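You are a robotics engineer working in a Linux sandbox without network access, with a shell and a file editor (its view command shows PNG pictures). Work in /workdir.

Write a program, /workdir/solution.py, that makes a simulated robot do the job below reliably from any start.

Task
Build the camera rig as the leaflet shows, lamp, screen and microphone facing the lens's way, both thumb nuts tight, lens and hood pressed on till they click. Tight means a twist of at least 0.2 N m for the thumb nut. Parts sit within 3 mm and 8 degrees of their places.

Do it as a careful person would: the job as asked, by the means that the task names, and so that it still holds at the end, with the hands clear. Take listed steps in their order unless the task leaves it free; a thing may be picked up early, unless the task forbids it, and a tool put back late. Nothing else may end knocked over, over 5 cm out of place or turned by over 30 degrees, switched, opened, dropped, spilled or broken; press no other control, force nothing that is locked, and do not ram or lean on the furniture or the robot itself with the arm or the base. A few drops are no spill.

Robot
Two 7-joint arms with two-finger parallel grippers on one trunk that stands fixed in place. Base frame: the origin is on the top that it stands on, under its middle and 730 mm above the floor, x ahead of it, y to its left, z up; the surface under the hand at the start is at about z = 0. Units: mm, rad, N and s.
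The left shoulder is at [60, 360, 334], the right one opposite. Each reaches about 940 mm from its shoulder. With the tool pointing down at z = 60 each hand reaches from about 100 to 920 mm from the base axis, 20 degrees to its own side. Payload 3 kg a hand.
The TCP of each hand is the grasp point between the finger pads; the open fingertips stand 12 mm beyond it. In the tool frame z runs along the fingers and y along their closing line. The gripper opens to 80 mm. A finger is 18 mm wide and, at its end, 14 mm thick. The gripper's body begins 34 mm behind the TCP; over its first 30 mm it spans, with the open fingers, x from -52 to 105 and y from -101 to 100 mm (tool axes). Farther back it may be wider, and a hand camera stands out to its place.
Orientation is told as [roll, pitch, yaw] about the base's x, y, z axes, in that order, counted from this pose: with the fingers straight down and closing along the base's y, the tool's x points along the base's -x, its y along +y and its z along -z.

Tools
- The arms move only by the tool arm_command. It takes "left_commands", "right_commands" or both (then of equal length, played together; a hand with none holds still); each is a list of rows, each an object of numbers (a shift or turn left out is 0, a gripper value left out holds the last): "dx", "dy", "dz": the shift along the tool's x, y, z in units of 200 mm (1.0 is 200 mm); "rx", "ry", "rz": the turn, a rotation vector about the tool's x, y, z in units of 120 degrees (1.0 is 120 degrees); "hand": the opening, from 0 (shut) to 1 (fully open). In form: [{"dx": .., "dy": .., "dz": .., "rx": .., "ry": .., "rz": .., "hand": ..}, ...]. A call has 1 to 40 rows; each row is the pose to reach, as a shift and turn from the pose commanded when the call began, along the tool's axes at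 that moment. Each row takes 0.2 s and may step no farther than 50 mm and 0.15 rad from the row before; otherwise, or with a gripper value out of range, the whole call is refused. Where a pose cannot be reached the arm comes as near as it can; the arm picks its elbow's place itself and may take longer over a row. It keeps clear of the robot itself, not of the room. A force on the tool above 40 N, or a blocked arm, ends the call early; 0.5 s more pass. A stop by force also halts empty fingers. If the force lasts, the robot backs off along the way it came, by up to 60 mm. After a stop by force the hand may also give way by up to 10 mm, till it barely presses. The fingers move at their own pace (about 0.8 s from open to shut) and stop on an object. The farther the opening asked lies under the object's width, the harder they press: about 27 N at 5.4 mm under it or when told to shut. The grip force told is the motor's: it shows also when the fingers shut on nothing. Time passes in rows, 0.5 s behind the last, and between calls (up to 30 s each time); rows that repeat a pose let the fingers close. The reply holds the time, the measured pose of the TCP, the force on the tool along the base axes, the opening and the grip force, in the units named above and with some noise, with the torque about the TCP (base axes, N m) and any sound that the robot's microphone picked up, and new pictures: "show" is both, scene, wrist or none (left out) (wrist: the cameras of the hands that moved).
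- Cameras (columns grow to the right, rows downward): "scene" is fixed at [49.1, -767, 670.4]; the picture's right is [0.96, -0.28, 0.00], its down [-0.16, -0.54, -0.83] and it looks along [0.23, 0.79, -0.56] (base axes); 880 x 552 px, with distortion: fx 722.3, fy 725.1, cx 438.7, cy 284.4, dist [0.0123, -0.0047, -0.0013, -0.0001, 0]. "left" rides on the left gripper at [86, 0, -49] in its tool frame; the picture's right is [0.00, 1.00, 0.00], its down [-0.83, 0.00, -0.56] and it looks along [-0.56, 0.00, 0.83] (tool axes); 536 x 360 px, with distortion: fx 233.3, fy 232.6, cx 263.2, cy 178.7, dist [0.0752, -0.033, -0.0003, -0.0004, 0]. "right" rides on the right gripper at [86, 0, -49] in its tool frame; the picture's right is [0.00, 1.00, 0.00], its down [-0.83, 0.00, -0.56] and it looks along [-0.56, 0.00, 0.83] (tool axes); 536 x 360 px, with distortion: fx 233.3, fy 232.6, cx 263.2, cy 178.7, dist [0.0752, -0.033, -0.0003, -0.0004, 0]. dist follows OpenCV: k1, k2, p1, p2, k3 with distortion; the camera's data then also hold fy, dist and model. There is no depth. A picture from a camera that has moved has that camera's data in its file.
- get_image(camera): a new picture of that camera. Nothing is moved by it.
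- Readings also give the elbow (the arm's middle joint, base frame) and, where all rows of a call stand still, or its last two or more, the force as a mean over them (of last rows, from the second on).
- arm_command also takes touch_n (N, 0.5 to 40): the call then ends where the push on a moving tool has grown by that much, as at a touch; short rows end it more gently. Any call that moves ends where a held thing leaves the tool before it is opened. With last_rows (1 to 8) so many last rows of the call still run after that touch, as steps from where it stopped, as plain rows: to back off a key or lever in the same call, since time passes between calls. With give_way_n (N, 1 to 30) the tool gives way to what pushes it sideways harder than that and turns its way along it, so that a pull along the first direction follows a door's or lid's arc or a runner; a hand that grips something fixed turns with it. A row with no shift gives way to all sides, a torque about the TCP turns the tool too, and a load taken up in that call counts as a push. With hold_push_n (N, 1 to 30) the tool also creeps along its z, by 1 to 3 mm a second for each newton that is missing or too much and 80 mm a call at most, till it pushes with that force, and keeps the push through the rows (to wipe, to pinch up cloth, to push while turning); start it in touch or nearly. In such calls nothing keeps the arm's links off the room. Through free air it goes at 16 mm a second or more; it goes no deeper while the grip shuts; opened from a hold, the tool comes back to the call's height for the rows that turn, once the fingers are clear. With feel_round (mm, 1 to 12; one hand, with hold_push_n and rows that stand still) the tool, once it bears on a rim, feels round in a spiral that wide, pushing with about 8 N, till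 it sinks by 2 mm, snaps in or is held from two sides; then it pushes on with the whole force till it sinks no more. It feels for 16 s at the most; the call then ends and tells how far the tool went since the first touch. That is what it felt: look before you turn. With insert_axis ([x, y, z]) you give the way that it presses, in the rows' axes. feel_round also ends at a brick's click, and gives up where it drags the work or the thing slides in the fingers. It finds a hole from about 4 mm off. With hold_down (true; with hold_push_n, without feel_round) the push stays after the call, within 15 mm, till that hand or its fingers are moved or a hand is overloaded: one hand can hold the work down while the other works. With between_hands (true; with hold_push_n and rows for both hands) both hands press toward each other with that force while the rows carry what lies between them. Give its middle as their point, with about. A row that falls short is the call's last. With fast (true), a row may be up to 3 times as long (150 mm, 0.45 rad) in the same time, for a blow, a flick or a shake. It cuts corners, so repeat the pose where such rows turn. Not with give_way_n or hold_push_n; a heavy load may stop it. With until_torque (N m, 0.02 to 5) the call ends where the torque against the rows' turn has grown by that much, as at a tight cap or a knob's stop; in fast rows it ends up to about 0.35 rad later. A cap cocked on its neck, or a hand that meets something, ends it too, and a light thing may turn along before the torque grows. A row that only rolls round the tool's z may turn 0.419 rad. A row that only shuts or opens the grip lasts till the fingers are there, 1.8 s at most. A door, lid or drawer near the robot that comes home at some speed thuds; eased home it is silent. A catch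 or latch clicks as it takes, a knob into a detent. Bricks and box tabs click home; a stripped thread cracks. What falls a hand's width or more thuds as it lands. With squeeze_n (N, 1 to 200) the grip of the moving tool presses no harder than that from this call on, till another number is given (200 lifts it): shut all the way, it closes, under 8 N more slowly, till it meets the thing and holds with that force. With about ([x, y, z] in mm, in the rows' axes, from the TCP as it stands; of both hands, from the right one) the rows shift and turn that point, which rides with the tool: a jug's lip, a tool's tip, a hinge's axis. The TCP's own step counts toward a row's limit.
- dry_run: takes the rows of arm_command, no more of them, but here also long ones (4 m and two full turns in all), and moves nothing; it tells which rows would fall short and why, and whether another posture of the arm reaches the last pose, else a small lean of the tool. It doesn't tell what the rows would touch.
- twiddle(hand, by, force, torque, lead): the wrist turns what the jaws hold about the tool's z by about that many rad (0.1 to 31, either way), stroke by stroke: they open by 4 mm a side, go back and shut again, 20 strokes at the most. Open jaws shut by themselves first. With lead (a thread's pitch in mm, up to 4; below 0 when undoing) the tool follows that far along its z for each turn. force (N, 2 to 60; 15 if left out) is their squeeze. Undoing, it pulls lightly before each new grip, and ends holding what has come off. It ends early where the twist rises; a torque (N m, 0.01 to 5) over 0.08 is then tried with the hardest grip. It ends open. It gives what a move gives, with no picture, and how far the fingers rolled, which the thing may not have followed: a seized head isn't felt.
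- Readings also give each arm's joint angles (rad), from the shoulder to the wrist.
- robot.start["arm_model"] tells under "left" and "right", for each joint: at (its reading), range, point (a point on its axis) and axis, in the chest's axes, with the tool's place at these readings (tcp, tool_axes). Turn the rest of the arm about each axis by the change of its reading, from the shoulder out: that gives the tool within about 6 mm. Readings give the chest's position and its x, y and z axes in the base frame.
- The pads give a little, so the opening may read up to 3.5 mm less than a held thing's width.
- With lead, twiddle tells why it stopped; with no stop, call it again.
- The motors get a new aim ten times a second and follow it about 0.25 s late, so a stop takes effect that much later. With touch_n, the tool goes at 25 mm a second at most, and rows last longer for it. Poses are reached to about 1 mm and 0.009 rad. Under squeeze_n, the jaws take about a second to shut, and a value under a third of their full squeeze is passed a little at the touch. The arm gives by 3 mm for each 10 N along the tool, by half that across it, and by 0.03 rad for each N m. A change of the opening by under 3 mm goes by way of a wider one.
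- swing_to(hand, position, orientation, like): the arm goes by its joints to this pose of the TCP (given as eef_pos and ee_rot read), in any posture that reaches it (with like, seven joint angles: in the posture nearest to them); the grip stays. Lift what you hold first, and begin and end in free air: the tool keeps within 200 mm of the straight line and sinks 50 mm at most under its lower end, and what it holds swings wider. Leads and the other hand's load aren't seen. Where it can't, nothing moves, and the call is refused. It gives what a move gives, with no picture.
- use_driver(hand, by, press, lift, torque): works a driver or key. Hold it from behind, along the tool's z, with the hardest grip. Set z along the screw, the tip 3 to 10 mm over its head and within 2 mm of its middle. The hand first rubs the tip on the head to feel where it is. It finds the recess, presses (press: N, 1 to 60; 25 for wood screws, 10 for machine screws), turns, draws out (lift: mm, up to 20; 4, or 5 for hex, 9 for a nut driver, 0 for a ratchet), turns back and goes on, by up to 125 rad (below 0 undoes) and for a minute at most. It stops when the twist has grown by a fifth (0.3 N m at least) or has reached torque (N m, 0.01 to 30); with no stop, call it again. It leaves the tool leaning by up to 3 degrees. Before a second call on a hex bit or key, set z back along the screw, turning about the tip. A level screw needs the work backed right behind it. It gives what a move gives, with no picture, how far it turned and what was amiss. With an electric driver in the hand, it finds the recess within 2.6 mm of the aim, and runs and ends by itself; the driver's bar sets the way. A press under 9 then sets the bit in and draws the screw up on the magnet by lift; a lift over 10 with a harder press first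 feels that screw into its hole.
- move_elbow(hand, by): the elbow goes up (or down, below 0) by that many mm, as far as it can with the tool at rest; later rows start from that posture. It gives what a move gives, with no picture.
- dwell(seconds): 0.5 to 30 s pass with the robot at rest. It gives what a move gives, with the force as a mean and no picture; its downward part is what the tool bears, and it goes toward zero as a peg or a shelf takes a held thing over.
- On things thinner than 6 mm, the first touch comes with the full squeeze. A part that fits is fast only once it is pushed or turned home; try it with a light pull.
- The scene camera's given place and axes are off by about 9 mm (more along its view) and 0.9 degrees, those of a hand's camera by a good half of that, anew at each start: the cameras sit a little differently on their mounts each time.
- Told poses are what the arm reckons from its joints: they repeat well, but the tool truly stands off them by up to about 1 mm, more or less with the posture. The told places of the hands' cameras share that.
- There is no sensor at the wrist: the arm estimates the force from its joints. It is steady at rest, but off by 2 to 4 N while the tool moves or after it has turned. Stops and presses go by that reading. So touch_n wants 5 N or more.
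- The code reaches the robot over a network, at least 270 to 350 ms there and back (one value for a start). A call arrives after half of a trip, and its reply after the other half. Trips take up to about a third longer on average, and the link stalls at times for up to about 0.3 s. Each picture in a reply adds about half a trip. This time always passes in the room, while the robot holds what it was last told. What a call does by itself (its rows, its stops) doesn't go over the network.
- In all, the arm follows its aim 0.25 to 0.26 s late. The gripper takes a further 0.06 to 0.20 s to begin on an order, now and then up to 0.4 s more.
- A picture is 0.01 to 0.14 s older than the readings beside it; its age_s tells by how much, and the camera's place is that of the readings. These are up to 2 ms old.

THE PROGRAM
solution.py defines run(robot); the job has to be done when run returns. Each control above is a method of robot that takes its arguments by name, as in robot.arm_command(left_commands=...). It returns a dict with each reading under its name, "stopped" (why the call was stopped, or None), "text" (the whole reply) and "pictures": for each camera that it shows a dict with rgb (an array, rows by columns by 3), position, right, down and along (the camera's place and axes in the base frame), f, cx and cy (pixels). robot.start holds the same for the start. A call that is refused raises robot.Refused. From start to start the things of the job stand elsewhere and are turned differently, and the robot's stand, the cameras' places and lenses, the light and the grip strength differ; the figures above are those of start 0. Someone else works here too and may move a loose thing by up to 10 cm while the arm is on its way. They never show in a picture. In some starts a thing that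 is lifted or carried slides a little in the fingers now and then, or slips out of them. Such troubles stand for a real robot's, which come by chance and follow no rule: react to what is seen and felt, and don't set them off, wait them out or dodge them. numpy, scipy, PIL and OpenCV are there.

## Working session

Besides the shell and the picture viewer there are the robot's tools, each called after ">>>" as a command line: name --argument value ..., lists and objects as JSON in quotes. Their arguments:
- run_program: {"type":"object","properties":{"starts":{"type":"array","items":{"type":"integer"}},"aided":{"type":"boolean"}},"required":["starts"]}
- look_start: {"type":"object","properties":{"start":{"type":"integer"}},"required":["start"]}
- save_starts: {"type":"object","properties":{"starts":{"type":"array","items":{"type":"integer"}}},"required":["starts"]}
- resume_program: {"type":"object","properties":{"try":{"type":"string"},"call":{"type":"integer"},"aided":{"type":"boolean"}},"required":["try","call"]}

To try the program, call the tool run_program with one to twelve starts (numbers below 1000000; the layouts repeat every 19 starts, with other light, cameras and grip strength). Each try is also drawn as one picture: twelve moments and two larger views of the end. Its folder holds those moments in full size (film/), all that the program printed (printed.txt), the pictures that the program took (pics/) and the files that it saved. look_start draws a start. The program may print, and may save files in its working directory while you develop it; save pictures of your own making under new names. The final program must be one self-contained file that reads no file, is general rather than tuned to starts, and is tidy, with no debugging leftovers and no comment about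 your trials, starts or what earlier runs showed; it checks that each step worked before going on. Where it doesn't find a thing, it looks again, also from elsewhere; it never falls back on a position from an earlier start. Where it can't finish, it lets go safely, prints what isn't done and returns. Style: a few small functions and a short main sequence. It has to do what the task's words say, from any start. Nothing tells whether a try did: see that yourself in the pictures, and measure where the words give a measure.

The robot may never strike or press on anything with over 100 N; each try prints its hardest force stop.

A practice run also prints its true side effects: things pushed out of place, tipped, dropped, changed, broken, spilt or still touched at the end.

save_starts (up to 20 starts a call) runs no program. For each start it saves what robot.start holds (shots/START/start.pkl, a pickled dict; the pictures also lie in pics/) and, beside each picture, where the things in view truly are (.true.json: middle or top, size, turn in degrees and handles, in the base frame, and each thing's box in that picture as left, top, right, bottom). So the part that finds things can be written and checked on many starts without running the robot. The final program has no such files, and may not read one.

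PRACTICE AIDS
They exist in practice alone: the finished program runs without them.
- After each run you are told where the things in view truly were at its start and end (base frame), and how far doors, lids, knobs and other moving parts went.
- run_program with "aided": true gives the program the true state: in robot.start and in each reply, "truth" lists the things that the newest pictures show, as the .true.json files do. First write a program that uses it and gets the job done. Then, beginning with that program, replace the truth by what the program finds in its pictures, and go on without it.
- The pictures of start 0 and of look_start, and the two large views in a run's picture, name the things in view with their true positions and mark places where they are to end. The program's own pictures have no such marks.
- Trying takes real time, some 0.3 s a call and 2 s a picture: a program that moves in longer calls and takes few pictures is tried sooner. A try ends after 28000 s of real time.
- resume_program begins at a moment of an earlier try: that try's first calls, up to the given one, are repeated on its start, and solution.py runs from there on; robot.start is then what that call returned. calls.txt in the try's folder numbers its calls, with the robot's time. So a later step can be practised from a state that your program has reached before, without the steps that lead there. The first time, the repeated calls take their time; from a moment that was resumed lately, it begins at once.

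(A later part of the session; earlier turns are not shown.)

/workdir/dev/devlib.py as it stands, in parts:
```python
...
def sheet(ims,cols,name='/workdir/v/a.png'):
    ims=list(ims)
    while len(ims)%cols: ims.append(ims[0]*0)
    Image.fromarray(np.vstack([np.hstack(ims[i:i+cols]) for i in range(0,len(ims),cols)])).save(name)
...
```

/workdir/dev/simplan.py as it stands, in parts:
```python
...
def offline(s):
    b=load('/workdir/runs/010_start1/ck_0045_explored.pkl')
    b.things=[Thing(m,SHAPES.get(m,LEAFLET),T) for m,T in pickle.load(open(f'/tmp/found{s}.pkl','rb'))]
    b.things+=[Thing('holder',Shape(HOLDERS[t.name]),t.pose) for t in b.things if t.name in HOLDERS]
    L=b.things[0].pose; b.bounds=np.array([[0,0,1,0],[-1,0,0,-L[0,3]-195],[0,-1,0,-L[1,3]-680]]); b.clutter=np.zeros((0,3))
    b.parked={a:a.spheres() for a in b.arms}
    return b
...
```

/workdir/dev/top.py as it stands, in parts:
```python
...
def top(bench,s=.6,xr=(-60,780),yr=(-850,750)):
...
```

```bash
cd /workdir/dev; cat j_plan.py k_hands.py l_steps.py harness.py exp1.py cl.sh replay.py simplan.py top.py; cat /tmp/r2.py /tmp/why.py /tmp/f1.py
```

```text
from i_bench import *
# ---------------------------------------------------------------- choosing how to hold a part

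TILTS = (0, 15, -15, 30, -30, 45, -45, 60, -60)
SPINS = span(0, 345, 15)
# Pinches: width, bearing of the closing line (0: along y), places of the pads' middle (best first), the level that the tips stay above.
PINCHES = {
    'baseplate': [(18, 0, [(55, 38, 112)], 14), (18, 90, [(55, 38, 112)], 14)],
    'power bank': [(32, 0, [(0, 0, 30), (14, 0, 30), (-14, 0, 30)], 13), (60, 90, [(0, 0, 30)], 13)],
    'release plate': [(40, 0, [(0, 0, 0)], 0), (70, 90, [(0, 0, 0)], 0), (32, 90, [(0, 0, 12)], 11.5)],
    'camera': [(53, 0, [(0, -3.5, 51)], 0)],
    'memory card': [(2.2, 90, [(0, 0, 31)], 20)],
    'battery': [(18, 90, [(0, 0, 40)], 30), (30, 0, [(0, 0, 40)], 30)],
    'side grip': [(27.8, 0, [(0, 0, 79)], 0)],
    'bridge bar': [(36, 0, [(0, 0, 0), (15, 0, 0), (-15, 0, 0)], -0.5)],
    'thumb nut': [(27, 0, [(0, 0, 0)], 0)],
    'lens': [(48, 0, [(0, 0, 28)], 8)],
    'hood': [(53.6, 0, [(0, 0, 15)], 0)],
    'shock mount': [(24, 0, [(0, 0, 13)], 0), (20, 90, [(0, 0, 13)], 0)],
    'lamp': [(56, 90, [(0, 0, 40)], 0), (22, 0, [(0, 0, 40)], 0)],
    'microphone': [(19, 90, [(0, 0, 25)], 0)],
    'filter': [(3, 0, [(0, 0, 54)], 48)],
    'windscreen': [(29.2, 0, [(0, 0, 19)], 0)],
    'monitor': [(20, 0, [(0, 0, 48)], 0)],
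}
STRETCH = span(0, 240, 8)
ROOMY = 18.0


def symmetries(name):
    return np.array([turn(Z, yaw) for yaw in (SPINS if name in ROUND else (0,) if name in ONE_WAY else (0, 180))])


def holds(name):
    """Ways to hold a part: the tool's poses in the part's frame, the widths and how awkward each is."""
    found = []
    for width, bearing, places, level in PINCHES[name]:
        for (k, (x, y, z)), flip, tilt in itertools.product(enumerate(places), (0, 180)[:1 + (name in ONE_WAY)], TILTS):
            lift = max(0, level + 1.5 + 9 * np.abs(turn(Y, tilt)[0, :3]).sum() - z)
            if name != 'thumb nut' or not tilt:
                pose = shift(x, y, z + lift) @ turn(Z, bearing + flip) @ turn(Y, tilt) @ TOOL_DOWN @ shift(z=-3)
                found.append((pose, width, abs(tilt) / 100 + 0.1 * (tilt < 0) + np.hypot(*np.subtract(places[0], places[k])[:2]) / 50))
    return [np.array(column) for column in zip(*found)]


def cover(shape):
    """Small spheres all over a shape."""
    points = shape.points[np.unique(np.rint(shape.points / 7), axis=0, return_index=True)[1]]
    return np.c_[points, np.full(len(points), 1.0)]


def carried(spheres, pose):
    return np.c_[apply(pose, spheres[:, :3]), spheres[:, 3]]


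def clearance(obstacles, poses, opening):
    """Room round the hand at each pose; the fingers may come 2.5 mm closer to things than the body."""
    shape = hand_balls(opening)
    return np.minimum(obstacles.hand_room(poses, shape[:len(HAND_BALLS)]) - 2.5, obstacles.hand_room(poses, shape[len(HAND_BALLS):]))


def way_out(obstacles, pose, way, length, opening, load=np.zeros((0, 4))):
    """Shifts that lead length mm along way and then up to where hand and load have most room, and the least room on them; None if blocked."""
    offsets = np.outer(np.minimum(STRETCH, length), way) + np.outer(np.maximum(STRETCH - length, 0), Z)
    poses, rooms, best = moved(np.tile(pose, (len(offsets), 1, 1)), offsets), [], (2.0, None)
    for i, out in enumerate(STRETCH >= length):
        if i % 5 == 0:
            rooms.extend(clearance(obstacles, poses[i:i + 5], opening))
        room = min(rooms[i], obstacles.hand_room(poses[i:i + 1], load)[0]) if out and len(load) else rooms[i]
        if out and room > best[0] + 1:
            best = room, (np.array([length * way, offsets[i]]), min(rooms[:i + 1]))
        if room < 0.2 or best[0] > ROOMY:
            break
    return best[1]


class Stop:
    """Where a hand picks up or sets down: the part's spin, the tool's pose and opening, and its ways out when empty and when laden."""

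    def __init__(self, spin, pose, opening, empty, laden, cost):
        self.spin, self.pose, self.opening, self.empty, self.laden, self.cost = spin, pose, opening, empty, laden, cost
        self.postures = {}


def stop_at(obstacles, part_pose, spin, hold, opening, load, way, length):
    """A stop for a hold on the part at a pose, which it leaves along way; None if the hand does not fit."""
    pose = part_pose @ spin @ hold
    if clearance(obstacles, pose[None], opening)[0] < 0.2:
        return None
    empty = way_out(obstacles, pose, -pose[:3, 2], 56, opening) or way_out(obstacles, pose, Z, 56, opening)
    laden = empty and way_out(obstacles, pose, way, length, opening, load)
    return laden and Stop(spin, pose, opening, empty[0], laden[0], 1.5 / (1 + min(empty[1], laden[1])))


def reach_stops(arm, obstacles, stops):
    """Notes for each stop the cost of the arm's posture and the postures at the ends of its ways, if the arm can follow both."""
    shape, poses = HAND_BALLS[::12], np.array([stop.pose for stop in stops])
    q, cost = arm.postures(poses, obstacles, shape, -8)
    ends = []
    for ways in np.array([(stop.empty, stop.laden) for stop in stops]).transpose(1, 2, 0, 3):
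        end = q
        for offsets in ways:
            end, ok = arm.chain.solve(moved(poses, offsets), end, 7)
            cost[~ok | (arm.chain.slack(end) < 0.08) | (obstacles.arm_room(arm.chain, end, shape) < -8)] = np.inf
        ends.append(end)
    for stop, *found in zip(stops, cost, *ends):
        stop.postures[arm] = found


class Plan:
    def __init__(self, cost, arm, hold, width, pick, place):
        self.cost, self.arm, self.hold, self.width, self.pick, self.place = cost, arm, hold, width, pick, place


def plans(bench, part, goal, way, depth):
    """Ways to carry a part to a goal that it enters against way, best first."""
    options, spheres = list(zip(*holds(part.name))), cover(SHAPES[part.name])
    obstacles = bench.obstacles(bench.arms[0], [part], parked=True)
    ends = [[], []]
    for hold, width, _ in options:
        load = carried(spheres, inv(hold))
        for stops, pose, wider, out, deep in zip(ends, (part.pose, goal), (16, 7), (Z, way), (24, depth + 14)):
            own = part.shape.depth(apply(hold, HAND_BALLS[:, :3])) - HAND_BALLS[:, 3]
            found = [stop_at(obstacles, pose, spin, hold, min(80, width + wider), load, out, deep) for spin in symmetries(part.name) if own.min() > 1]
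            stops.append([stop for stop in found if stop])
    useful = [k for k in range(len(options)) if ends[0][k] and ends[1][k]]
    found = []
    for arm in bench.arms if useful else ():
        reach_stops(arm, bench.obstacles(arm, [part], parked=True), [stop for end in ends for k in useful for stop in end[k]])
        price = lambda stop: stop.cost + stop.postures[arm][0]
        for k in useful:
            pick, place = (min(end[k], key=price) for end in ends)
            found.append(Plan(options[k][2] + price(pick) + price(place), arm, *options[k][:2], pick, place))
    return sorted((plan for plan in found if np.isfinite(plan.cost)), key=lambda plan: plan.cost)
from j_plan import *
# ---------------------------------------------------------------- picking up and putting on

IN_HAND = np.array([1.0, 0.3, 0.7, 0.4, 1.0, 0.4])
SEATED = np.array([0.2, 0.2, 0.1, 0.15, 0.15, 0.4])
STANDING = np.array([3, 3, 0.5, 0.1, 0.1, 2])


def enter(bench, arm, stop, laden):
    """Brings the hand to the corner of its way in to a stop."""
    if not arm.travel(stop.postures[arm][1 + laden], bench.obstacles(arm)):
        raise Trouble(f'the {arm.side} arm finds no clear way')
    if arm.move(moved(stop.pose, (stop.laden if laden else stop.empty)[0]))['stopped']:
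        raise Trouble(f'the {arm.side} hand met something')


def leave(arm, way):
    arm.move(*[moved(arm.aim, offset) for offset in way], step=20)


def pick(bench, part, plan):
    arm, stop = plan.arm, plan.pick
    bench.park(bench.other(arm))
    arm.set_opening(stop.opening)
    enter(bench, arm, stop, False)
    before = part.pose
    belief = settle(part, [bench.look(arm)], bench.things, (8, 4, 2), 400)
    log('close-up', part.name, belief, gap(before, part.pose))  # dev
    pose = part.pose @ stop.spin @ plan.hold
    if arm.move(moved(pose, 0.6 * stop.empty[0]), pose, step=5, touch_n=9)['stopped']:
        raise Trouble(f'the {arm.side} hand met something')
    arm.set_opening(0)
    log('opening', arm.opening, plan.width)  # dev
    if part.shape is IN_HOLDER.get(part.name):
        bench.things.append(Thing('holder', Shape(HOLDERS[part.name]), part.pose))
    part.shape, part.local, part.parent = SHAPES[part.name], inv(arm.pose) @ part.pose @ stop.spin, arm
    part.local[1, 3] = inv(plan.hold)[1, 3]
    arm.load = carried(cover(part.shape), part.local)
    leave(arm, stop.laden)


def line_up(bench, arm, part, host, seat):
    """Brings the held part to a pose on its host, as the hand camera sees both."""
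    base, *fitted = bench.rig()
    leeways = [Leeway(part, IN_HAND, inv(part.local)), on_table(base, STANDING)] + [Leeway(thing, SEATED) for thing in fitted]
    for _ in range(2):
        arm.ease_to(host.pose @ seat @ inv(part.local))
        support = fit(leeways, [bench.look(arm)], bench.things, (5, 3, 2))
        log('line up', support[:2], 'hand', leeways[0].strayed(), 'base', leeways[1].strayed(), 'off', gap(host.pose @ seat, part.pose))  # dev
    arm.ease_to(host.pose @ seat @ inv(part.local))


def let_go(bench, arm, part, stop, host):
    part.local, part.parent, arm.load = inv(host.pose) @ part.pose, host, arm.load[:0]
    arm.set_opening(stop.opening)
    leave(arm, stop.empty)
from k_hands import *
# ---------------------------------------------------------------- the leaflet's steps

# Part, what it goes on, its pose there, and how far it slides on along its own -z.
STEPS = [
    ('release plate', 'baseplate', shift(0, -25, 14), 8),
    ('power bank', 'baseplate', shift(-45, 36, 14), 12),
    ('camera', 'release plate', shift(z=12), 9),
    ('memory card', 'camera', shift(40, 0, 44.3), 20),
    ('battery', 'camera', shift(-40, 0, 34.3), 30),
    ('side grip', 'baseplate', shift(-76, -25, 14), 105),
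    ('side grip', 'baseplate', shift(76, -25, 14), 105),
    ('bridge bar', 'baseplate', shift(0, -25, 105), 14),
    ('thumb nut', 'baseplate', shift(-76, -25, 113), 6),
    ('thumb nut', 'baseplate', shift(76, -25, 113), 6),
    ('lens', 'camera', shift(0, -23, 33.2) @ FORWARD, 7),
    ('hood', 'lens', shift(z=44), 8),
    ('shock mount', 'bridge bar', shift(34, 0, 8), 12),
    ('lamp', 'bridge bar', shift(-24, 0, 8), 12),
    ('microphone', 'shock mount', shift(z=22), 12),
    ('filter', 'lamp', shift(0, -13.3, 4), 36),
    ('windscreen', 'microphone', shift(0, -13, 25.5) @ FORWARD, 30),
    ('monitor', 'baseplate', shift(55, 38, 125), 12),
]
"""dev only: logging robot proxy, checkpoints"""
import sys; sys.path.insert(0,'/workdir/dev')
import os
os.environ.setdefault('OMP_NUM_THREADS','1'); os.environ.setdefault('OPENBLAS_NUM_THREADS','1')
import pickle,time,resource,numpy as np,cv2
cv2.setNumThreads(1)
np.set_printoptions(precision=2,suppress=True,linewidth=200)
class Proxy:
    def __init__(s,robot,n=0): s._r=robot; s.n=n; s.start=robot.start; s.Refused=robot.Refused; s.clock=0; s.log=LOG[0]=open('calls.log','a',buffering=1)
    def __getstate__(s): return dict(n=s.n)
    def __setstate__(s,d): s.__dict__.update(d)
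    def __getattr__(s,k):
        if k.startswith('_'): raise AttributeError(k)
        f=getattr(s._r,k)
        def call(**a):
            s.n+=1
            short={q:(len(v) if q.endswith('commands') else np.round(v,2).tolist() if isinstance(v,(list,float)) else v) for q,v in a.items() if q not in('like','orientation')}
            try: r=f(**a)
            except Exception as e:
                s.log.write(f'{s.n} {k} {short} REFUSED {e}\n'); raise
            side=a.get('hand') or ('left' if 'left_commands' in a else 'right')
            if 'clock' in r:
                s.clock=r['clock']
                extra={q:v for q,v in r.items() if not q.startswith(('left','right','chest')) and q not in('clock','text','pictures','truth','stopped')}
                s.log.write(f"{s.n} t{r['clock']:.0f} {k} {short} -> {np.array(r[side+'_eef_pos'])} F{np.array(r[side+'_force'])} M{np.array(r[side+'_wrist_torque'])} o{r[side+'_opening']} g{r[side+'_gripper_force']} {r['stopped'] or ''} {extra or ''}\n")
                open('texts.log','a').write(f"--- {s.n}\n{r['text']}\n")
            else: s.log.write(f'{s.n} {k} {short}\n')
            return r
        return call
def save(bench,tag=''):
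    for a in bench.arms: a.reply={k:v for k,v in a.reply.items() if k!='pictures'}
    pickle.dump(bench,open(f'ck_{bench.robot.n:04d}{tag}.pkl','wb'))
def load(path,robot=None):
    bench=pickle.load(open(path,'rb'))
    if robot is not None:
        bench.robot=Proxy(robot,bench.robot.n)
        for a in bench.arms: a.robot=bench.robot
    return bench
def mem(): return resource.getrusage(resource.RUSAGE_SELF).ru_maxrss//1024

LOG=[None]
def log(*a):
    if LOG[0] is not None: LOG[0].write('      # '+' '.join(f'{x:.2f}' if isinstance(x,float) else str(x) for x in a)+'\n')
def snapshot(bench,arm,picture,hidden):
    os.makedirs('views',exist_ok=True); T=bench.things
    things=[(t.name,len(t.shape.solids),t.local,None if t.parent is None else T.index(t.parent) if t.parent in T else t.parent.side) for t in T]
    pickle.dump(dict(side=arm.side,pic={k:v for k,v in picture.items() if k!='rgb'},png=cv2.imencode('.png',picture['rgb'])[1],pose=arm.pose,opening=arm.opening,hidden=hidden,
        mount=arm.mount.local,things=things,poses={a.side:a.pose for a in bench.arms}),open(f'views/{bench.robot.n:04d}.pkl','wb'))
import sys; sys.path.insert(0,'/workdir/dev')
from harness import *
from l_steps import *
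RESUME=None; FIRST=0
def run(robot):
    if RESUME: bench=load(RESUME,robot)
    else: bench=Bench(Proxy(robot)); explore(bench); save(bench,'_explored')
    R=bench.robot
    for k,(name,hostname,seat,depth) in list(enumerate(STEPS))[FIRST:]:
        host=bench.named(hostname)[0]; goal=host.pose@seat
        opts=[(p.cost,p,part) for part in bench.named(name) if part.parent is None for p in plans(bench,part,goal,goal[:3,2],depth)[:1]]
        if not opts: print('no plan',name); continue
        _,plan,part=min(opts,key=lambda o:o[0]); arm=plan.arm; log('=====',name,arm.side,plan.width,plan.hold[2,0])
        pick(bench,part,plan); enter(bench,arm,plan.place,True); S=seat@plan.place.spin
        line_up(bench,arm,part,host,S@shift(z=depth+5))
        axis=goal[:3,2]; left=lambda:gap(host.pose@S,part.pose)
        if name=='thumb nut':
            r=arm.move(moved(arm.aim,-axis*12),step=1,touch_n=6); log('mouth',left()); save(bench,f'_{k}mouth')
            for i in range(4):
                r=arm.read(R.twiddle(hand=arm.side,by=20,lead=1.25,torque=0.3)); arm.aim=arm.pose; log('twiddled',left(),arm.opening,r['text'][-500:].replace('\n',' | ')[-330:]); bench.look(arm)
                if r['stopped'] and 'twist' in str(r['stopped']): break
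                if left()[2]<-1: break
        else:
            r=arm.move(moved(arm.aim,-axis*9),step=1,touch_n=6); log('mouth',left())
            if r['stopped'] and abs(axis[2])>.9:
                r=arm.follow([arm.aim]*2,hold_push_n=10,feel_round=3,insert_axis=(-axis@arm.aim[:3,:3]).tolist()); log('felt',left())
            if left()[2]>6: r=arm.move(moved(arm.aim,-axis*(left()[2]-3)),step=3,touch_n=8); log('deep',left())
            save(bench,f'_{k}deep')
            r=arm.move(moved(arm.aim,-axis*(left()[2]+7)),step=1,touch_n=12 if abs(axis[2])>.9 else 20); log('home',left(),arm.force)
            arm.move(moved(arm.aim,axis*0.5)); log('eased',left())
        bench.look(arm)
        let_go(bench,arm,part,plan.place,host); part.local=seat
        v=bench.look(arm); L=[Leeway(part,[2,2,4,2,2,3]),on_table(bench.rig()[0],STANDING)]; sup=fit(L,[v],bench.things); log('after',sup,L[0].strayed(),L[1].strayed()); part.local=seat
        save(bench,f'_{k}')
#!/bin/bash
grep -E "^ +#|stopped|REFUSED|sound|heard|feel_round|hold_push|twiddle" "$1/calls.log" | sed -E "s/arm_command //; s/'(left|right)_commands'/rows/; s/ M\[[^]]*\]//; s/\(the readings are from after the stop\)//; s/; the commanded pose [^{]*//; s/the force on the tool changed by as much as was asked/TOUCH/; s/stopped in //; s/\((left|right) hand\)//; s/ +/ /g; s/\[ /[/g; s/'//g" | cut -c1-${2:-260}
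from harness import *
from devlib import *
from l_steps import *
class Shot:
    def __init__(s,run,n):
        d=pickle.load(open(f'/workdir/runs/{run}/views/{n:04d}.pkl','rb')); s.d=d; s.n=n
        s.arms={k:FakeArm(k,d['mount']) for k in d['poses']}
        for k,a in s.arms.items(): a.pose=d['poses'][k]
        s.arm=s.arms[d['side']]; pic=dict(d['pic'],rgb=cv2.imdecode(d['png'],1))
        s.view=mkview(s.arm,pic,d['pose'],d['opening'],d['hidden']); s.things=[]
        for name,ns,local,parent in d['things']:
            shape=LEAFLET if name=='leaflet' else Shape(HOLDERS['filter']) if name=='holder' else IN_HOLDER[name] if name in IN_HOLDER and ns==2 else SHAPES[name]
            s.things.append(Thing(name,shape,local))
        for t,(_,_,_,p) in zip(s.things,d['things']): t.parent=None if p is None else s.arms[p] if isinstance(p,str) else s.things[p]
        s.held=next((t for t in s.things if t.parent is s.arm),None)
        s.rig=[t for t in s.things if t.lineage()[-1].name=='baseplate']; s.base=s.rig[0] if s.rig else None
    def named(s,n): return [t for t in s.things if t.name==n]
    def nominal(s):
        for t in s.rig[1:]:
            t.local=min((seat for n,h,seat,*_ in STEPS if n==t.name),key=lambda T:np.linalg.norm(T[:3,3]-t.local[:3,3]))
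    def draw(s,things=None,z=1.6,crop=(70,30,466,330)):
        v=s.view; im=(255*np.clip(v.image*.5,0,1)**.6).astype(np.uint8); x0,y0,x1,y1=crop
        M=np.array([[-z,0,z*x1],[0,-z,z*y1]],float); im=cv2.warpAffine(im,M,(int(z*(x1-x0)),int(z*(y1-y0))),flags=cv2.INTER_CUBIC)
        for t in (s.rig+[s.held]*(s.held is not None) if things is None else things):
            m=Match(v,t,s.things,2,1500)
            for p,o,w in zip(m.pixels,m.offsets,m.weights/np.maximum(m.expected,1e-6)):
                q=M@np.r_[p,1]; cv2.circle(im,(int(q[0]*8),int(q[1]*8)),5,(0,255,0) if w>.3 and abs(o)<.6 else (255,255,0) if w>.3 else (255,0,255),-1,8,3)
        cv2.putText(im,str(s.n),(3,14),0,.5,(255,0,0),1); return im
def shots(run): return [int(os.path.basename(f)[:4]) for f in sorted(glob.glob(f'/workdir/runs/{run}/views/*.pkl'))]
"""offline: plan all steps on the saved layouts"""
from harness import *
from devlib import *
from l_steps import *
def offline(s):
    b=load('/workdir/runs/010_start1/ck_0045_explored.pkl')
    b.things=[Thing(m,SHAPES.get(m,LEAFLET),T) for m,T in pickle.load(open(f'/tmp/found{s}.pkl','rb'))]
    b.things+=[Thing('holder',Shape(HOLDERS[t.name]),t.pose) for t in b.things if t.name in HOLDERS]
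    L=b.things[0].pose; b.bounds=np.array([[0,0,1,0],[-1,0,0,-L[0,3]-195],[0,-1,0,-L[1,3]-680]]); b.clutter=np.zeros((0,3))
    b.parked={a:a.spheres() for a in b.arms}
    return b
if __name__=='__main__':
  for s in map(int,sys.argv[1:]):
    b=offline(s); base=b.named('baseplate')[0]; out=[]; t0=time.time()
    for name,host,seat,depth in STEPS:
        H=b.named(host)[0]; goal=H.pose@seat; best=[]
        for part in b.named(name):
            if part.parent is None: best+=[(p.cost,p,part) for p in plans(b,part,goal,goal[:3,2],depth)[:1]]; last=part
        if best:
            c,p,part=min(best,key=lambda x:x[0]); tilt=np.degrees(np.arcsin(-p.hold[2,0]*-1))
            out.append(f'{name[:7]}:{p.arm.side[0]}{tilt:.0f}/{c:.1f}')
        else: part=last; out.append(f'**{name}**')
        part.parent,part.local=H,seat
    print(s,base.pose[:2,3].round(),round(heading(base.pose)),f'{time.time()-t0:.0f}s',' '.join(out),flush=True)
from harness import *
from devlib import *
def top(bench,s=.6,xr=(-60,780),yr=(-850,750)):
    im=np.full((int((xr[1]-xr[0])*s),int((yr[1]-yr[0])*s),3),200,np.uint8); px=lambda p:(int((yr[1]-p[1])*s),int((xr[1]-p[0])*s))
    C=bench.clutter
    for p in C[np.argsort(C[:,2])]: cv2.circle(im,px(p),1,(255,max(0,int(255-p[2]*1.75)),0),-1)
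    for t in bench.things:
        for so in t.shape.solids:
            h=cv2.convexHull(np.array([px(p) for p in apply(t.pose,so.hull)])); cv2.fillConvexPoly(im,h,tuple(float(c) for c in COLOURS[so.colour]*160)); cv2.polylines(im,[h],True,(0,0,0))
    for t in bench.things:
        if t.name=='baseplate': cv2.line(im,px(t.pose[:3,3]),px(apply(t.pose,np.array([0,-120,0.]))),(255,0,0),2)
    for y in(360,-360): cv2.circle(im,px((60,y)),int(80*s),(0,0,0))
    return im
if __name__=='__main__':
    sheet([top(load(f)) for f in sys.argv[1:]],2 if len(sys.argv)>2 else 1)
import sys; sys.path.insert(0,'/workdir/dev')
from replay import *
R=sys.argv[1]; N=[n for n in shots(R) if n>45]; ims=[]; TR=shift(429.6,-76.6)@turn(Z,-104)
S=[Shot(R,n) for n in N]; groups=[]
for s in S:
    if s.held is None: groups.append([])
    else: groups[-1].append(s)
for g in [g for g in groups if len(g)>=3]:
    s=g[0]; part=s.held; t0=time.time(); s.base.local=TR; 
    if R.startswith('015'): s.nominal()
    m0=s.arm.mount.local
    L=[Leeway(part,[1,.15,.8,.4,1,.4],inv(part.local)),on_table(s.base,[3,3,.6,.1,.1,1]),Leeway(s.arm.mount,[.8,.8,.8,.15,.15,.15])]+[Leeway(t,[.2,.2,.1,.15,.15,.5]) for t in s.rig[1:]]
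    res=[]
    seats=[(s.named(h)[0],seat) for n,h,seat,*_ in STEPS if n==part.name]
    for k in (0,1):
        s.arm.pose=g[k].arm.pose; v=g[k].view; v.mount=s.arm.mount
        if k==0: hunt(L[1],s.rig,[v],s.things,[3,3,.5,0,0,.8]); hunt(L[0],[part],[v],s.things,[1.5,.8,1.5,0,2,0])
        sup=fit(L,[v],s.things,(4,2,2)); s.view=v
        if k==0: ims.append(s.draw())
        s.arm.pose=g[2].arm.pose; h,seat=min(seats,key=lambda x:np.linalg.norm((x[0].pose@x[1])[:3,3]-part.pose[:3,3]))
        res.append(gap(h.pose@seat,part.pose)[:3])
    print(f'{part.name[:8]:8}',s.arm.side[0],sup[:2],'home',*res,'hand',L[0].strayed().round(1),'base',L[1].strayed()[[0,1,2,5]].round(1),'mnt',L[2].strayed().round(1),f'{time.time()-t0:.1f}s')
sheet([ims[k] for k in map(int,sys.argv[2:])],3)
import sys; sys.path.insert(0,'/workdir/dev')
from simplan import *
def why(b,part,goal,depth):
    ob=b.obstacles(b.arms[0],[part],parked=True); sp=cover(part.shape); rows=[]
    for hold,width,c in zip(*holds(part.name)):
        own=(part.shape.depth(apply(hold,HAND_BALLS[:,:3]))-HAND_BALLS[:,3]).min(); tag=f'w{width:.0f}t{np.degrees(np.arcsin(hold[2,0])):.0f}x{hold[0,3]:.0f}'; row=[]
        for pose,wider,out,deep in zip((part.pose,goal),(16,7),(Z,goal[:3,2]),(24,depth+14)):
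            S=symmetries(part.name); cl=clearance(ob,pose@S@hold,min(80,width+wider))
            st=[stop_at(ob,pose,s,hold,min(80,width+wider),carried(sp,inv(hold)),out,deep) for s in S]; st=[x for x in st if x]; ok=''
            for a in b.arms if st else ():
                reach_stops(a,b.obstacles(a,[part],parked=True),st); ok+=a.side[0]*bool(np.isfinite(min(x.postures[a][0] for x in st)))
            row.append(None if cl.max()<.2 or own<=1 else f'{tag}({cl.max():.0f},{ok or ("noik" if st else "noway")})')
        rows.append(row)
    for k,n in enumerate(('pick','place')): print('  ',n,' '.join(r[k] for r in rows if r[k]))
if __name__=='__main__':
  s=int(sys.argv[1]); b=offline(s)
  for name,host,seat,depth in STEPS:
    H=b.named(host)[0]; goal=H.pose@seat; part=[p for p in b.named(name) if p.parent is None][0]
    if name in sys.argv[2:]: print(s,name,part.pose[:2,3].round(),round(heading(part.pose))); why(b,part,goal,depth)
    part.parent,part.local=H,seat
import sys; sys.path.insert(0,'/workdir/dev')
from devlib import *
from h_find import *
from g_survey import *
np.set_printoptions(precision=2,suppress=True,linewidth=170)
SH={k:Shape(*s.solids,HOLDERS[k]) if k in HOLDERS else s for k,s in SHAPES.items()}
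ORDER=['baseplate','camera','release plate','filter','memory card','bridge bar','side grip','side grip','battery','power bank','shock mount','thumb nut','thumb nut','windscreen','lens','monitor','hood','lamp','microphone']
def run(s):
    arms,V,P=load_cal(s); truth=truth_start(s); t0=time.time()
    found=find_leaflets(P,V); L=found[0].pose; 
    line=[str([(t.pose[:2,3].round(),heading(t.pose).round(1).item()) for t in found])]
    votes=Votes(V,found,(40,L[1,3]-520),(L[0,3]+220,L[1,3]+500)); line.append(f'[{time.time()-t0:.0f}s]')
    todo=[(n,0) for n in ORDER]
    for n,tries in todo:
        t1=time.time(); b,t=find(n,SH[n],shift(z=5*(n in HOLDERS)),votes,V,found)
        if b<.8 and not tries: todo.append((n,1)); continue
        if t is None: line.append(n+' NONE'); continue
        found.append(t)
        g=sorted((gap(T,t.pose) for m,T in truth if m==n),key=lambda g:np.hypot(*g[:2]))
        ok='?' if not g else ''
        if g:
            d=np.hypot(*g[0][:2]); a=0 if n in ROUND else abs(g[0][5]) if n in ONE_WAY else min(abs(g[0][5]),180-abs(g[0][5]))
            if d>2.5 or a>3: ok='?' if n=='thumb nut' and d>25 else f' BAD({d:.0f},{a:.0f})'
        if b<.85 or 'BAD' in ok: line.append(f'{n} {b:.2f}{ok}')
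    print(s,round(time.time()-t0),' '.join(line),flush=True)
    pickle.dump([(t.name,t.pose) for t in found],open(f'/tmp/found{s}.pkl','wb'))
if __name__=='__main__':
    for s in map(int,sys.argv[1:]): run(s)
```

```bash
cd /workdir; cat dev/devlib.py; ls runs; ls runs/015_start10 | head -50; ls shots; ls pics | head; ls /tmp/*.pkl
```

```text
import sys; sys.path.insert(0,'/workdir/dev')
from e_vision import *
import b_shapes, pickle, time, glob, json
from PIL import Image
class FakeArm:
    def __init__(s,side,mount=CAMERA_MOUNT): s.side=side; s.mount=Mount(); s.mount.local=mount; s.opening=80
def mkview(arm,pic,pose,opening=80,hidden=np.zeros((0,4))):
    arm.pose=pose if isinstance(pose,np.ndarray) else frame(*pose); arm.opening=opening
    v=View(pic,arm,hidden); v.rgb=pic['rgb']; return v
def overlay(view,things,others=(),target=None,half=None,n=300,reach=2,gam=.6):
    c=view.project(things[0].centre if target is None else np.array(target,float))
    if half is None: half=things[0].shape.radius*1.05
    d=np.linalg.norm(view.camera[:3,3]-(things[0].centre if target is None else target)); h=half/d*233*1.1; s=n/2/h
    M=np.array([[-s,0,n/2+s*c[0]],[0,-s,n/2+s*c[1]]])
    im=cv2.warpAffine(np.clip(view.image*.45,0,1),M,(n,n),flags=cv2.INTER_CUBIC); im=(255*np.clip(im,0,1)**gam).astype(np.uint8)
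    for t in things:
        m=Match(view,t,list({*others,*things}),reach,2000)
        for p,o,w in zip(m.pixels,m.offsets,m.weights/np.maximum(m.expected,1e-6)):
            q=M@np.r_[p,1]
            cv2.circle(im,(int(q[0]*8),int(q[1]*8)),6,(0,255,0) if w>.3 and abs(o)<.6 else (255,255,0) if w>.3 else (255,0,255),-1,8,3)
    return im
def sheet(ims,cols,name='/workdir/v/a.png'):
    ims=list(ims)
    while len(ims)%cols: ims.append(ims[0]*0)
    Image.fromarray(np.vstack([np.hstack(ims[i:i+cols]) for i in range(0,len(ims),cols)])).save(name)
def paramfit(build,P,thing,views,others,reaches=(4,3,2,2,1.5),spread=LYING_FREE,prior=3.):
    """fit dict of numbers P of build(**P) and the pose"""
    keys=list(P); P0=dict(P)
    for reach in reaches:
        thing.shape=build(**P); ms=[m for m in (Match(v,thing,list({*others,thing}),reach,3000) for v in views) if len(m.index)]
        alt=[]
        for k in keys:
            for e in(1e-3,-1e-3):
                s=build(**{**P,k:P[k]+e})
                if len(s.edges)==len(thing.shape.edges): alt.append((s,e)); break
            else: alt.append((thing.shape,1))
        J=[];r=[];w=[]; piv=frame(thing.centre)
        for m in ms:
            world,miss,g=m.linear(); eye=apply(inv(thing.pose),m.view.camera[:3,3])
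            cols=[(((facing_edges(s.edges,eye)[0][m.index]-m.points)/e).clip(-3,3)@thing.pose[:3,:3].T*g).sum(1) for s,e in alt]
            J.append(np.c_[twist_rows(world,g,piv),np.array(cols).T.reshape(len(g),-1)]); r.append(miss); w.append(m.weights)
        J,r,w=np.vstack(J),np.concatenate(r),np.concatenate(w); sp=np.r_[spread+1e-6,np.full(len(keys),prior)]
        x=np.zeros(len(sp)); off=np.r_[np.zeros(6),[P[k]-P0[k] for k in keys]]
        for it in range(6):
            ww=w/(1+((r-J@x)/(.45*reach))**2)**2/.36
            C=np.linalg.inv(J.T@(J*ww[:,None])+np.diag(sp**-2.)); x=C@(J.T@(r*ww)-off/sp**2)
        thing.local=thing.local@inv(thing.pose)@piv@nudge(x[:6])@inv(piv)@thing.pose
        for k,d in zip(keys,x[6:]): P[k]=float(P[k]+d)
    thing.shape=build(**P); sd=np.sqrt(np.diag(C))[6:]
    return ' '.join(f'{k}={P[k]:.2f}'+(f'(±{s:.1f})' if s>.15 else '') for k,s in zip(keys,sd))
def orthoview(view,T,ur,vr,s=6,step=5,gam=.6):
    """picture of the plane T (its x right, y up)"""
    U,W=np.meshgrid(np.arange(ur[0],ur[1],1/s),np.arange(vr[1],vr[0],-1/s))
    uv=view.project(apply(T,np.stack([U,W,0*U],-1))).astype(np.float32)
    im=(255*np.clip(cv2.remap(view.image*.45,uv[...,0],uv[...,1],cv2.INTER_CUBIC),0,1)**gam).astype(np.uint8)
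    ov=im.copy()
    for a in range(-400,800,step):
        x=int((a-ur[0])*s); y=int((vr[1]-a)*s)
        cv2.line(ov,(x,0),(x,9999),(0,255,255),1); cv2.line(ov,(0,y),(9999,y),(0,255,255),1)
    im=cv2.addWeighted(im,.85,ov,.15,0)
    for a in range(-400,800,2*step):
        x=int((a-ur[0])*s); y=int((vr[1]-a)*s)
        cv2.putText(im,str(a),(x+1,10),0,.36,(255,255,0),1); cv2.putText(im,str(a),(1,y-2),0,.36,(255,255,0),1)
    return im
def facing(views,T,n=3,dmax=400):
    """views that look most squarely and closely at plane T"""
    def sc(v):
        d=v.camera[:3,3]-T[:3,3]; L=np.linalg.norm(d)
        return -abs(d@T[:3,2])**2/L**3*(v.mask[v.index(v.project(T[:3,3]))] and (d@v.camera[:3,2]<0))
    return sorted(views,key=sc)[:n]
def load_survey(s):
    D=pickle.load(open(sorted(glob.glob(f'/workdir/runs/00[89]_start{s}/survey.pkl'))[-1],'rb'))
    arms={k:FakeArm(k) for k in('left','right')}
    return list(arms.values()),[mkview(arms[d['side']],d['pic'],d['pose'],80,d['hidden']) for d in D]
def mosaic(views,z=0,xr=(-100,850),yr=(-900,800),s=.5):
    Xs,Ys=np.meshgrid(np.arange(xr[1],xr[0],-1/s),np.arange(yr[1],yr[0],-1/s),indexing='ij'); P=np.stack([Xs,Ys,0*Xs+z],-1)
    st=[]
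    for v in views:
        u=v.project(P); c=v.sample(u); c[~v.mask[v.index(u)]]=np.nan; st.append(c)
    import warnings; warnings.simplefilter('ignore')
    im=(255*np.clip(np.nan_to_num(np.nanmedian(st,0))*.5,0,1)**.8).astype(np.uint8)
    return im,(lambda p:(int((yr[1]-p[1])*s),int((xr[1]-p[0])*s)))
def load_cal(s):
    arms,V=load_survey(s); m,P=pickle.load(open('/workdir/dev/cal.pkl','rb'))[s]
    for a,k in zip(arms,m): a.mount.local=k
    return arms,V,P
TRUE_NAMES={'rig baseplate':'baseplate','video camera':'camera','camera battery':'battery','video lamp':'lamp','amber filter':'filter','camera lens':'lens'}
TRUE_OFF={'camera':shift(0,3.5),'lamp':shift(0,3.15),'microphone':shift(0,4),'monitor':turn(Z,180),'memory card':shift(z=5),'filter':shift(z=5)}
def truth_poses(things):
    out=[]
    for t in things:
        n=TRUE_NAMES.get(t['name'],t['name']); out.append((n,shift(*t['centre'][:2])@turn(Z,t['yaw'])@TRUE_OFF.get(n,np.eye(4))))
    return out
def truth_start(s): return truth_poses(json.load(open(f'/workdir/shots/{s}/pics/000_scene.true.json'))['things'])
002_start1
003_start0
004_start9
005_start9
006_start9
007_start15
007_start2
008_start0
008_start1
008_start2
008_start3
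008_start4
008_start5
008_start6
008_start7
008_start8
008_start9
009_start10
009_start11
009_start12
009_start13
009_start14
009_start15
009_start16
009_start17
009_start18
010_start0
010_start1
011_start9
012_start10
012_start14
013_start10
014_start10
015_start10
c.txt
calls.log
calls.txt
ck_0045_explored.pkl
ck_0062_0deep.pkl
ck_0068_0.pkl
ck_0088_1deep.pkl
ck_0094_1.pkl
ck_0112_2deep.pkl
ck_0118_2.pkl
ck_0136_3deep.pkl
ck_0142_3.pkl
ck_0160_4deep.pkl
ck_0166_4.pkl
ck_0184_5deep.pkl
ck_0190_5.pkl
ck_0209_6deep.pkl
ck_0215_6.pkl
ck_0233_7deep.pkl
ck_0239_7.pkl
ck_0256_8mouth.pkl
ck_0266_8.pkl
ck_0283_10deep.pkl
ck_0289_10.pkl
ck_0308_11deep.pkl
ck_0314_11.pkl
ck_0333_12deep.pkl
ck_0339_12.pkl
ck_0357_13deep.pkl
ck_0363_13.pkl
film
film.png
pics
printed.txt
solution.py
texts.log
views
0
1
10
11
12
13
14
15
16
17
18
2
3
4
5
6
7
8
9
/tmp/found0.pkl
/tmp/found1.pkl
/tmp/found10.pkl
/tmp/found11.pkl
/tmp/found12.pkl
/tmp/found13.pkl
/tmp/found14.pkl
/tmp/found15.pkl
/tmp/found16.pkl
/tmp/found17.pkl
/tmp/found18.pkl
/tmp/found2.pkl
/tmp/found3.pkl
/tmp/found4.pkl
/tmp/found5.pkl
/tmp/found6.pkl
/tmp/found7.pkl
/tmp/found8.pkl
/tmp/found9.pkl
```

View /workdir/start0/pics/000_scene.png

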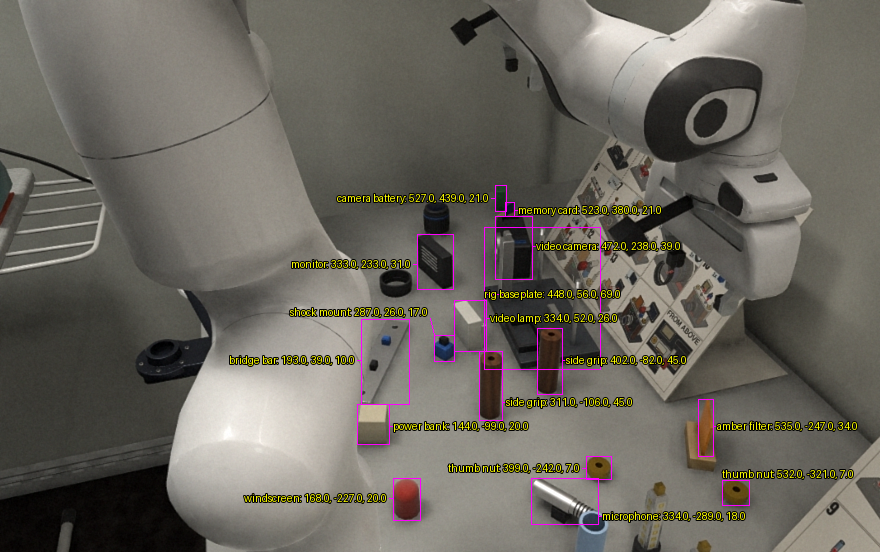

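```bash
cd /workdir; ls -la v; cat > /tmp/maps.py <<'E'
import sys; sys.path.insert(0,'/workdir/dev')
from simplan import *
from top import top
ims=[]
for s in map(int,sys.argv[1:]):
    im=top(offline(s),.45,(-20,720),(-600,650)); cv2.putText(im,str(s),(5,20),0,.7,(255,0,0),2); ims.append(im)
sheet(ims,3)
E
python3 /tmp/maps.py 0 1 2 3 4 5 6 7 8 9 10 11; (python3 dev/simplan.py 0 1 2 3 4 5 6 7 8 9 > /tmp/sp1.txt &  python3 dev/simplan.py 10 11 12 13 14 15 16 17 18 > /tmp/sp2.txt; wait); cat /tmp/sp1.txt /tmp/sp2.txt
```

```text
total 17416
drwxr-xr-x 2 agent agent    4096 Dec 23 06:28 .
drwxr-xr-x 8 agent agent    4096 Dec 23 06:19 ..
-rw-r--r-- 1 agent agent 2609422 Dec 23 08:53 a.png
-rw-r--r-- 1 agent agent 1737995 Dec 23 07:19 b.png
-rw-r--r-- 1 agent agent 1230360 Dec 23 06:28 c.png
-rw-r--r-- 1 agent agent 2681512 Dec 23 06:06 sc0.png
-rw-r--r-- 1 agent agent 2626202 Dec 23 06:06 sc12.png
-rw-r--r-- 1 agent agent 2006397 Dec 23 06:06 sc16.png
-rw-r--r-- 1 agent agent 2405043 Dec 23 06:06 sc4.png
-rw-r--r-- 1 agent agent 2506757 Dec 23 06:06 sc8.png
0 [449.  58.] 86 24s **release plate** power b:l15/1.2 camera:l15/1.5 memory :l-0/1.3 battery:l-0/1.3 side gr:l-0/0.9 side gr:l-0/0.9 bridge :r15/1.7 thumb n:r-0/1.8 thumb n:l-0/1.9 **lens** **hood** shock m:r-0/1.5 lamp:r-0/0.8 microph:l-0/1.2 filter:r-0/1.2 **windscreen** monitor:r-0/1.0
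1 [419. -71.] -88 31s release:l45/1.6 power b:l-0/1.2 camera:l-0/1.2 memory :l30/1.5 battery:r15/1.3 side gr:r-0/0.8 side gr:l-0/1.1 bridge :l15/1.7 thumb n:l-0/1.8 thumb n:l-0/1.9 lens:r-30/1.8 hood:l-15/1.6 **shock mount** lamp:l-15/1.3 **microphone** filter:r15/1.3 windscr:l-15/1.4 monitor:l15/1.2
2 [410. -50.] -90 30s release:l45/1.6 power b:l-0/1.0 camera:l-0/1.3 memory :l15/1.4 **battery** side gr:r15/0.9 side gr:l-0/1.2 bridge :r15/1.7 thumb n:l-0/1.8 thumb n:l-0/2.4 lens:r-30/1.5 hood:l-30/2.0 shock m:l-0/1.4 lamp:l-15/1.1 **microphone** filter:r30/1.4 windscr:r45/1.7 **monitor**
3 [430.  13.] -86 33s **release plate** power b:l-0/1.0 camera:l-15/2.0 memory :r-0/1.4 battery:r-0/1.4 side gr:l15/1.0 side gr:l-0/1.0 bridge :r15/1.9 thumb n:l-0/2.0 thumb n:l-0/1.8 lens:l-30/1.6 hood:r-30/2.2 shock m:r45/2.3 lamp:r-0/0.8 microph:l15/2.0 filter:r30/1.4 windscr:l-0/1.2 monitor:l-0/0.9
4 [392. -33.] -92 28s **release plate** power b:l15/1.4 camera:r-0/1.3 memory :l-0/1.7 battery:r-0/1.4 side gr:r-0/0.8 side gr:l-0/1.0 bridge :r15/1.7 thumb n:l-0/2.0 thumb n:l-0/2.5 lens:l-30/1.6 hood:r45/2.7 **shock mount** lamp:l-0/0.8 microph:l-0/1.2 filter:r30/1.4 windscr:r45/1.6 monitor:r30/1.2
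5 [435.  -5.] 89 24s **release plate** power b:l15/1.3 camera:l15/1.6 memory :l30/1.5 battery:r-0/1.3 side gr:r-0/0.8 side gr:l-0/1.1 bridge :l15/1.7 thumb n:r-0/1.8 thumb n:l-0/1.8 **lens** **hood** shock m:l-0/1.3 lamp:l30/1.3 microph:l-0/1.2 filter:r15/1.4 **windscreen** monitor:r-0/1.4
6 [410.  50.] -90 25s **release plate** power b:l-0/1.0 camera:r-0/1.3 memory :l-0/1.4 battery:l30/1.5 side gr:r-0/0.8 side gr:r-0/1.0 **bridge bar** thumb n:l-0/2.4 thumb n:l-0/1.9 lens:r-30/1.6 hood:r45/2.1 shock m:r15/1.7 lamp:l15/1.1 **microphone** filter:r15/1.3 **windscreen** monitor:r-0/1.0
7 [409. -62.] -18 32s **release plate** power b:l15/1.7 camera:l-0/1.2 memory :r-0/1.4 battery:l-0/1.3 side gr:l-0/0.9 side gr:l-0/1.1 **bridge bar** thumb n:l-0/1.9 **thumb nut** lens:l60/2.1 hood:l45/2.1 shock m:r15/1.7 lamp:l15/1.2 microph:l15/2.1 filter:r30/1.3 windscr:l15/1.4 monitor:r30/1.5
8 [381.   6.] -82 32s **release plate** power b:r-0/3.1 camera:r-0/1.3 memory :l30/1.5 battery:r15/1.5 side gr:l15/1.1 side gr:l-0/1.0 bridge :l15/1.6 thumb n:l-0/2.4 **thumb nut** lens:r-30/2.1 hood:r45/2.5 shock m:r15/2.1 lamp:r-0/0.9 microph:l-0/1.3 filter:r15/1.4 windscr:l-15/1.4 monitor:r30/1.3
9 [399. -78.] -180 24s release:r45/1.6 power b:l15/1.4 camera:r-0/1.2 memory :r15/1.5 **battery** side gr:l-0/1.0 side gr:l15/1.2 **bridge bar** thumb n:r-0/1.8 thumb n:l-0/1.9 lens:r-15/1.4 hood:l-15/1.6 shock m:r-0/1.6 lamp:l-0/1.0 microph:l-0/1.2 filter:r-0/1.2 windscr:l15/1.3 monitor:r30/1.3
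10 [429. -76.] -104 27s release:l45/1.7 power b:r15/1.8 camera:l15/1.3 memory :l-0/1.3 battery:r-0/1.3 side gr:l-0/0.9 side gr:l-0/1.1 bridge :r15/1.6 thumb n:l-0/1.8 thumb n:r-0/2.7 lens:r-15/1.4 hood:r-30/2.0 shock m:r-0/1.7 lamp:l15/1.0 microph:l-15/1.8 filter:r15/1.4 windscr:r15/1.2 monitor:r-0/1.0
11 [361. -84.] -77 25s **release plate** power b:l-0/2.0 camera:l15/1.4 memory :l-0/1.6 battery:r15/1.4 side gr:l-0/0.9 side gr:l-0/1.1 bridge :l-15/1.9 thumb n:l-0/2.0 thumb n:r-0/2.9 lens:l60/2.1 **hood** shock m:r-0/3.0 lamp:l15/1.1 **microphone** filter:r45/1.7 windscr:l30/1.8 **monitor**
12 [416.  58.] -102 28s **release plate** power b:l15/1.2 camera:r-0/1.2 memory :l30/1.6 battery:r15/1.4 side gr:r-0/0.9 side gr:l15/1.2 bridge :r15/1.7 thumb n:l-0/2.3 thumb n:l-0/1.8 lens:l-15/2.1 hood:l-15/2.3 shock m:r-0/1.3 lamp:l15/1.0 microph:l-0/1.5 filter:l15/1.5 **windscreen** monitor:r-30/2.5
13 [425. -94.] -88 29s **release plate** power b:l-0/1.2 camera:l-0/1.1 memory :l15/1.5 battery:l45/2.4 side gr:l-0/0.8 side gr:l-0/1.1 bridge :r30/1.7 thumb n:l-0/3.2 **thumb nut** lens:l-30/1.5 hood:r-30/2.7 shock m:r-0/1.7 lamp:l-0/0.9 microph:r15/1.3 filter:r30/1.6 windscr:l-0/1.2 monitor:r-0/1.0
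14 [ 372. -134.] 11 31s **release plate** power b:r15/2.0 camera:l-0/1.2 memory :r60/2.7 battery:r30/1.6 side gr:l-0/1.0 side gr:l-0/1.1 bridge :l15/1.7 thumb n:l-0/1.9 thumb n:l-0/1.9 lens:l60/2.1 hood:r45/1.9 shock m:l-15/2.1 lamp:l-0/0.9 microph:r15/2.0 filter:r30/1.3 windscr:r30/1.3 monitor:r-0/1.0
15 [308. 253.] 97 25s **release plate** power b:r15/1.1 camera:l15/2.9 memory :l30/2.7 battery:l30/2.7 side gr:r-0/0.9 side gr:l60/2.3 **bridge bar** thumb n:r-0/2.3 **thumb nut** **lens** **hood** shock m:r30/2.6 lamp:r-0/1.0 **microphone** filter:r-0/1.3 windscr:l-30/1.5 **monitor**
16 [422.  54.] -92 32s release:r45/1.6 **power bank** **camera** memory :l15/1.8 battery:r-0/1.4 side gr:r-0/0.8 side gr:l-0/1.0 bridge :r15/1.6 thumb n:r-0/1.9 thumb n:l-0/1.8 lens:r-15/1.3 hood:l-15/2.1 shock m:l15/1.7 lamp:l15/1.7 microph:r15/1.9 filter:r15/1.3 windscr:r-0/1.1 monitor:l30/1.3
17 [417.  61.] 90 31s **release plate** **power bank** camera:r-0/1.7 memory :l15/1.7 **battery** side gr:r-0/0.8 side gr:r-0/1.1 bridge :l30/1.7 thumb n:r-0/1.8 thumb n:l-0/2.0 **lens** **hood** shock m:l-0/1.3 lamp:l15/1.1 microph:r15/1.5 filter:l-0/1.4 **windscreen** monitor:r-0/1.0
18 [425.  56.] -86 27s **release plate** power b:l-0/1.1 camera:r15/1.5 memory :r-0/1.4 battery:l30/1.5 side gr:r-0/0.9 side gr:l-0/1.0 bridge :l15/1.7 thumb n:r-0/1.9 thumb n:l-0/1.8 lens:r-30/1.6 hood:l-30/2.2 shock m:l-0/1.3 lamp:r-0/1.0 microph:l-0/1.4 filter:r-0/1.4 windscr:r-0/1.1 monitor:r-0/1.0
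```

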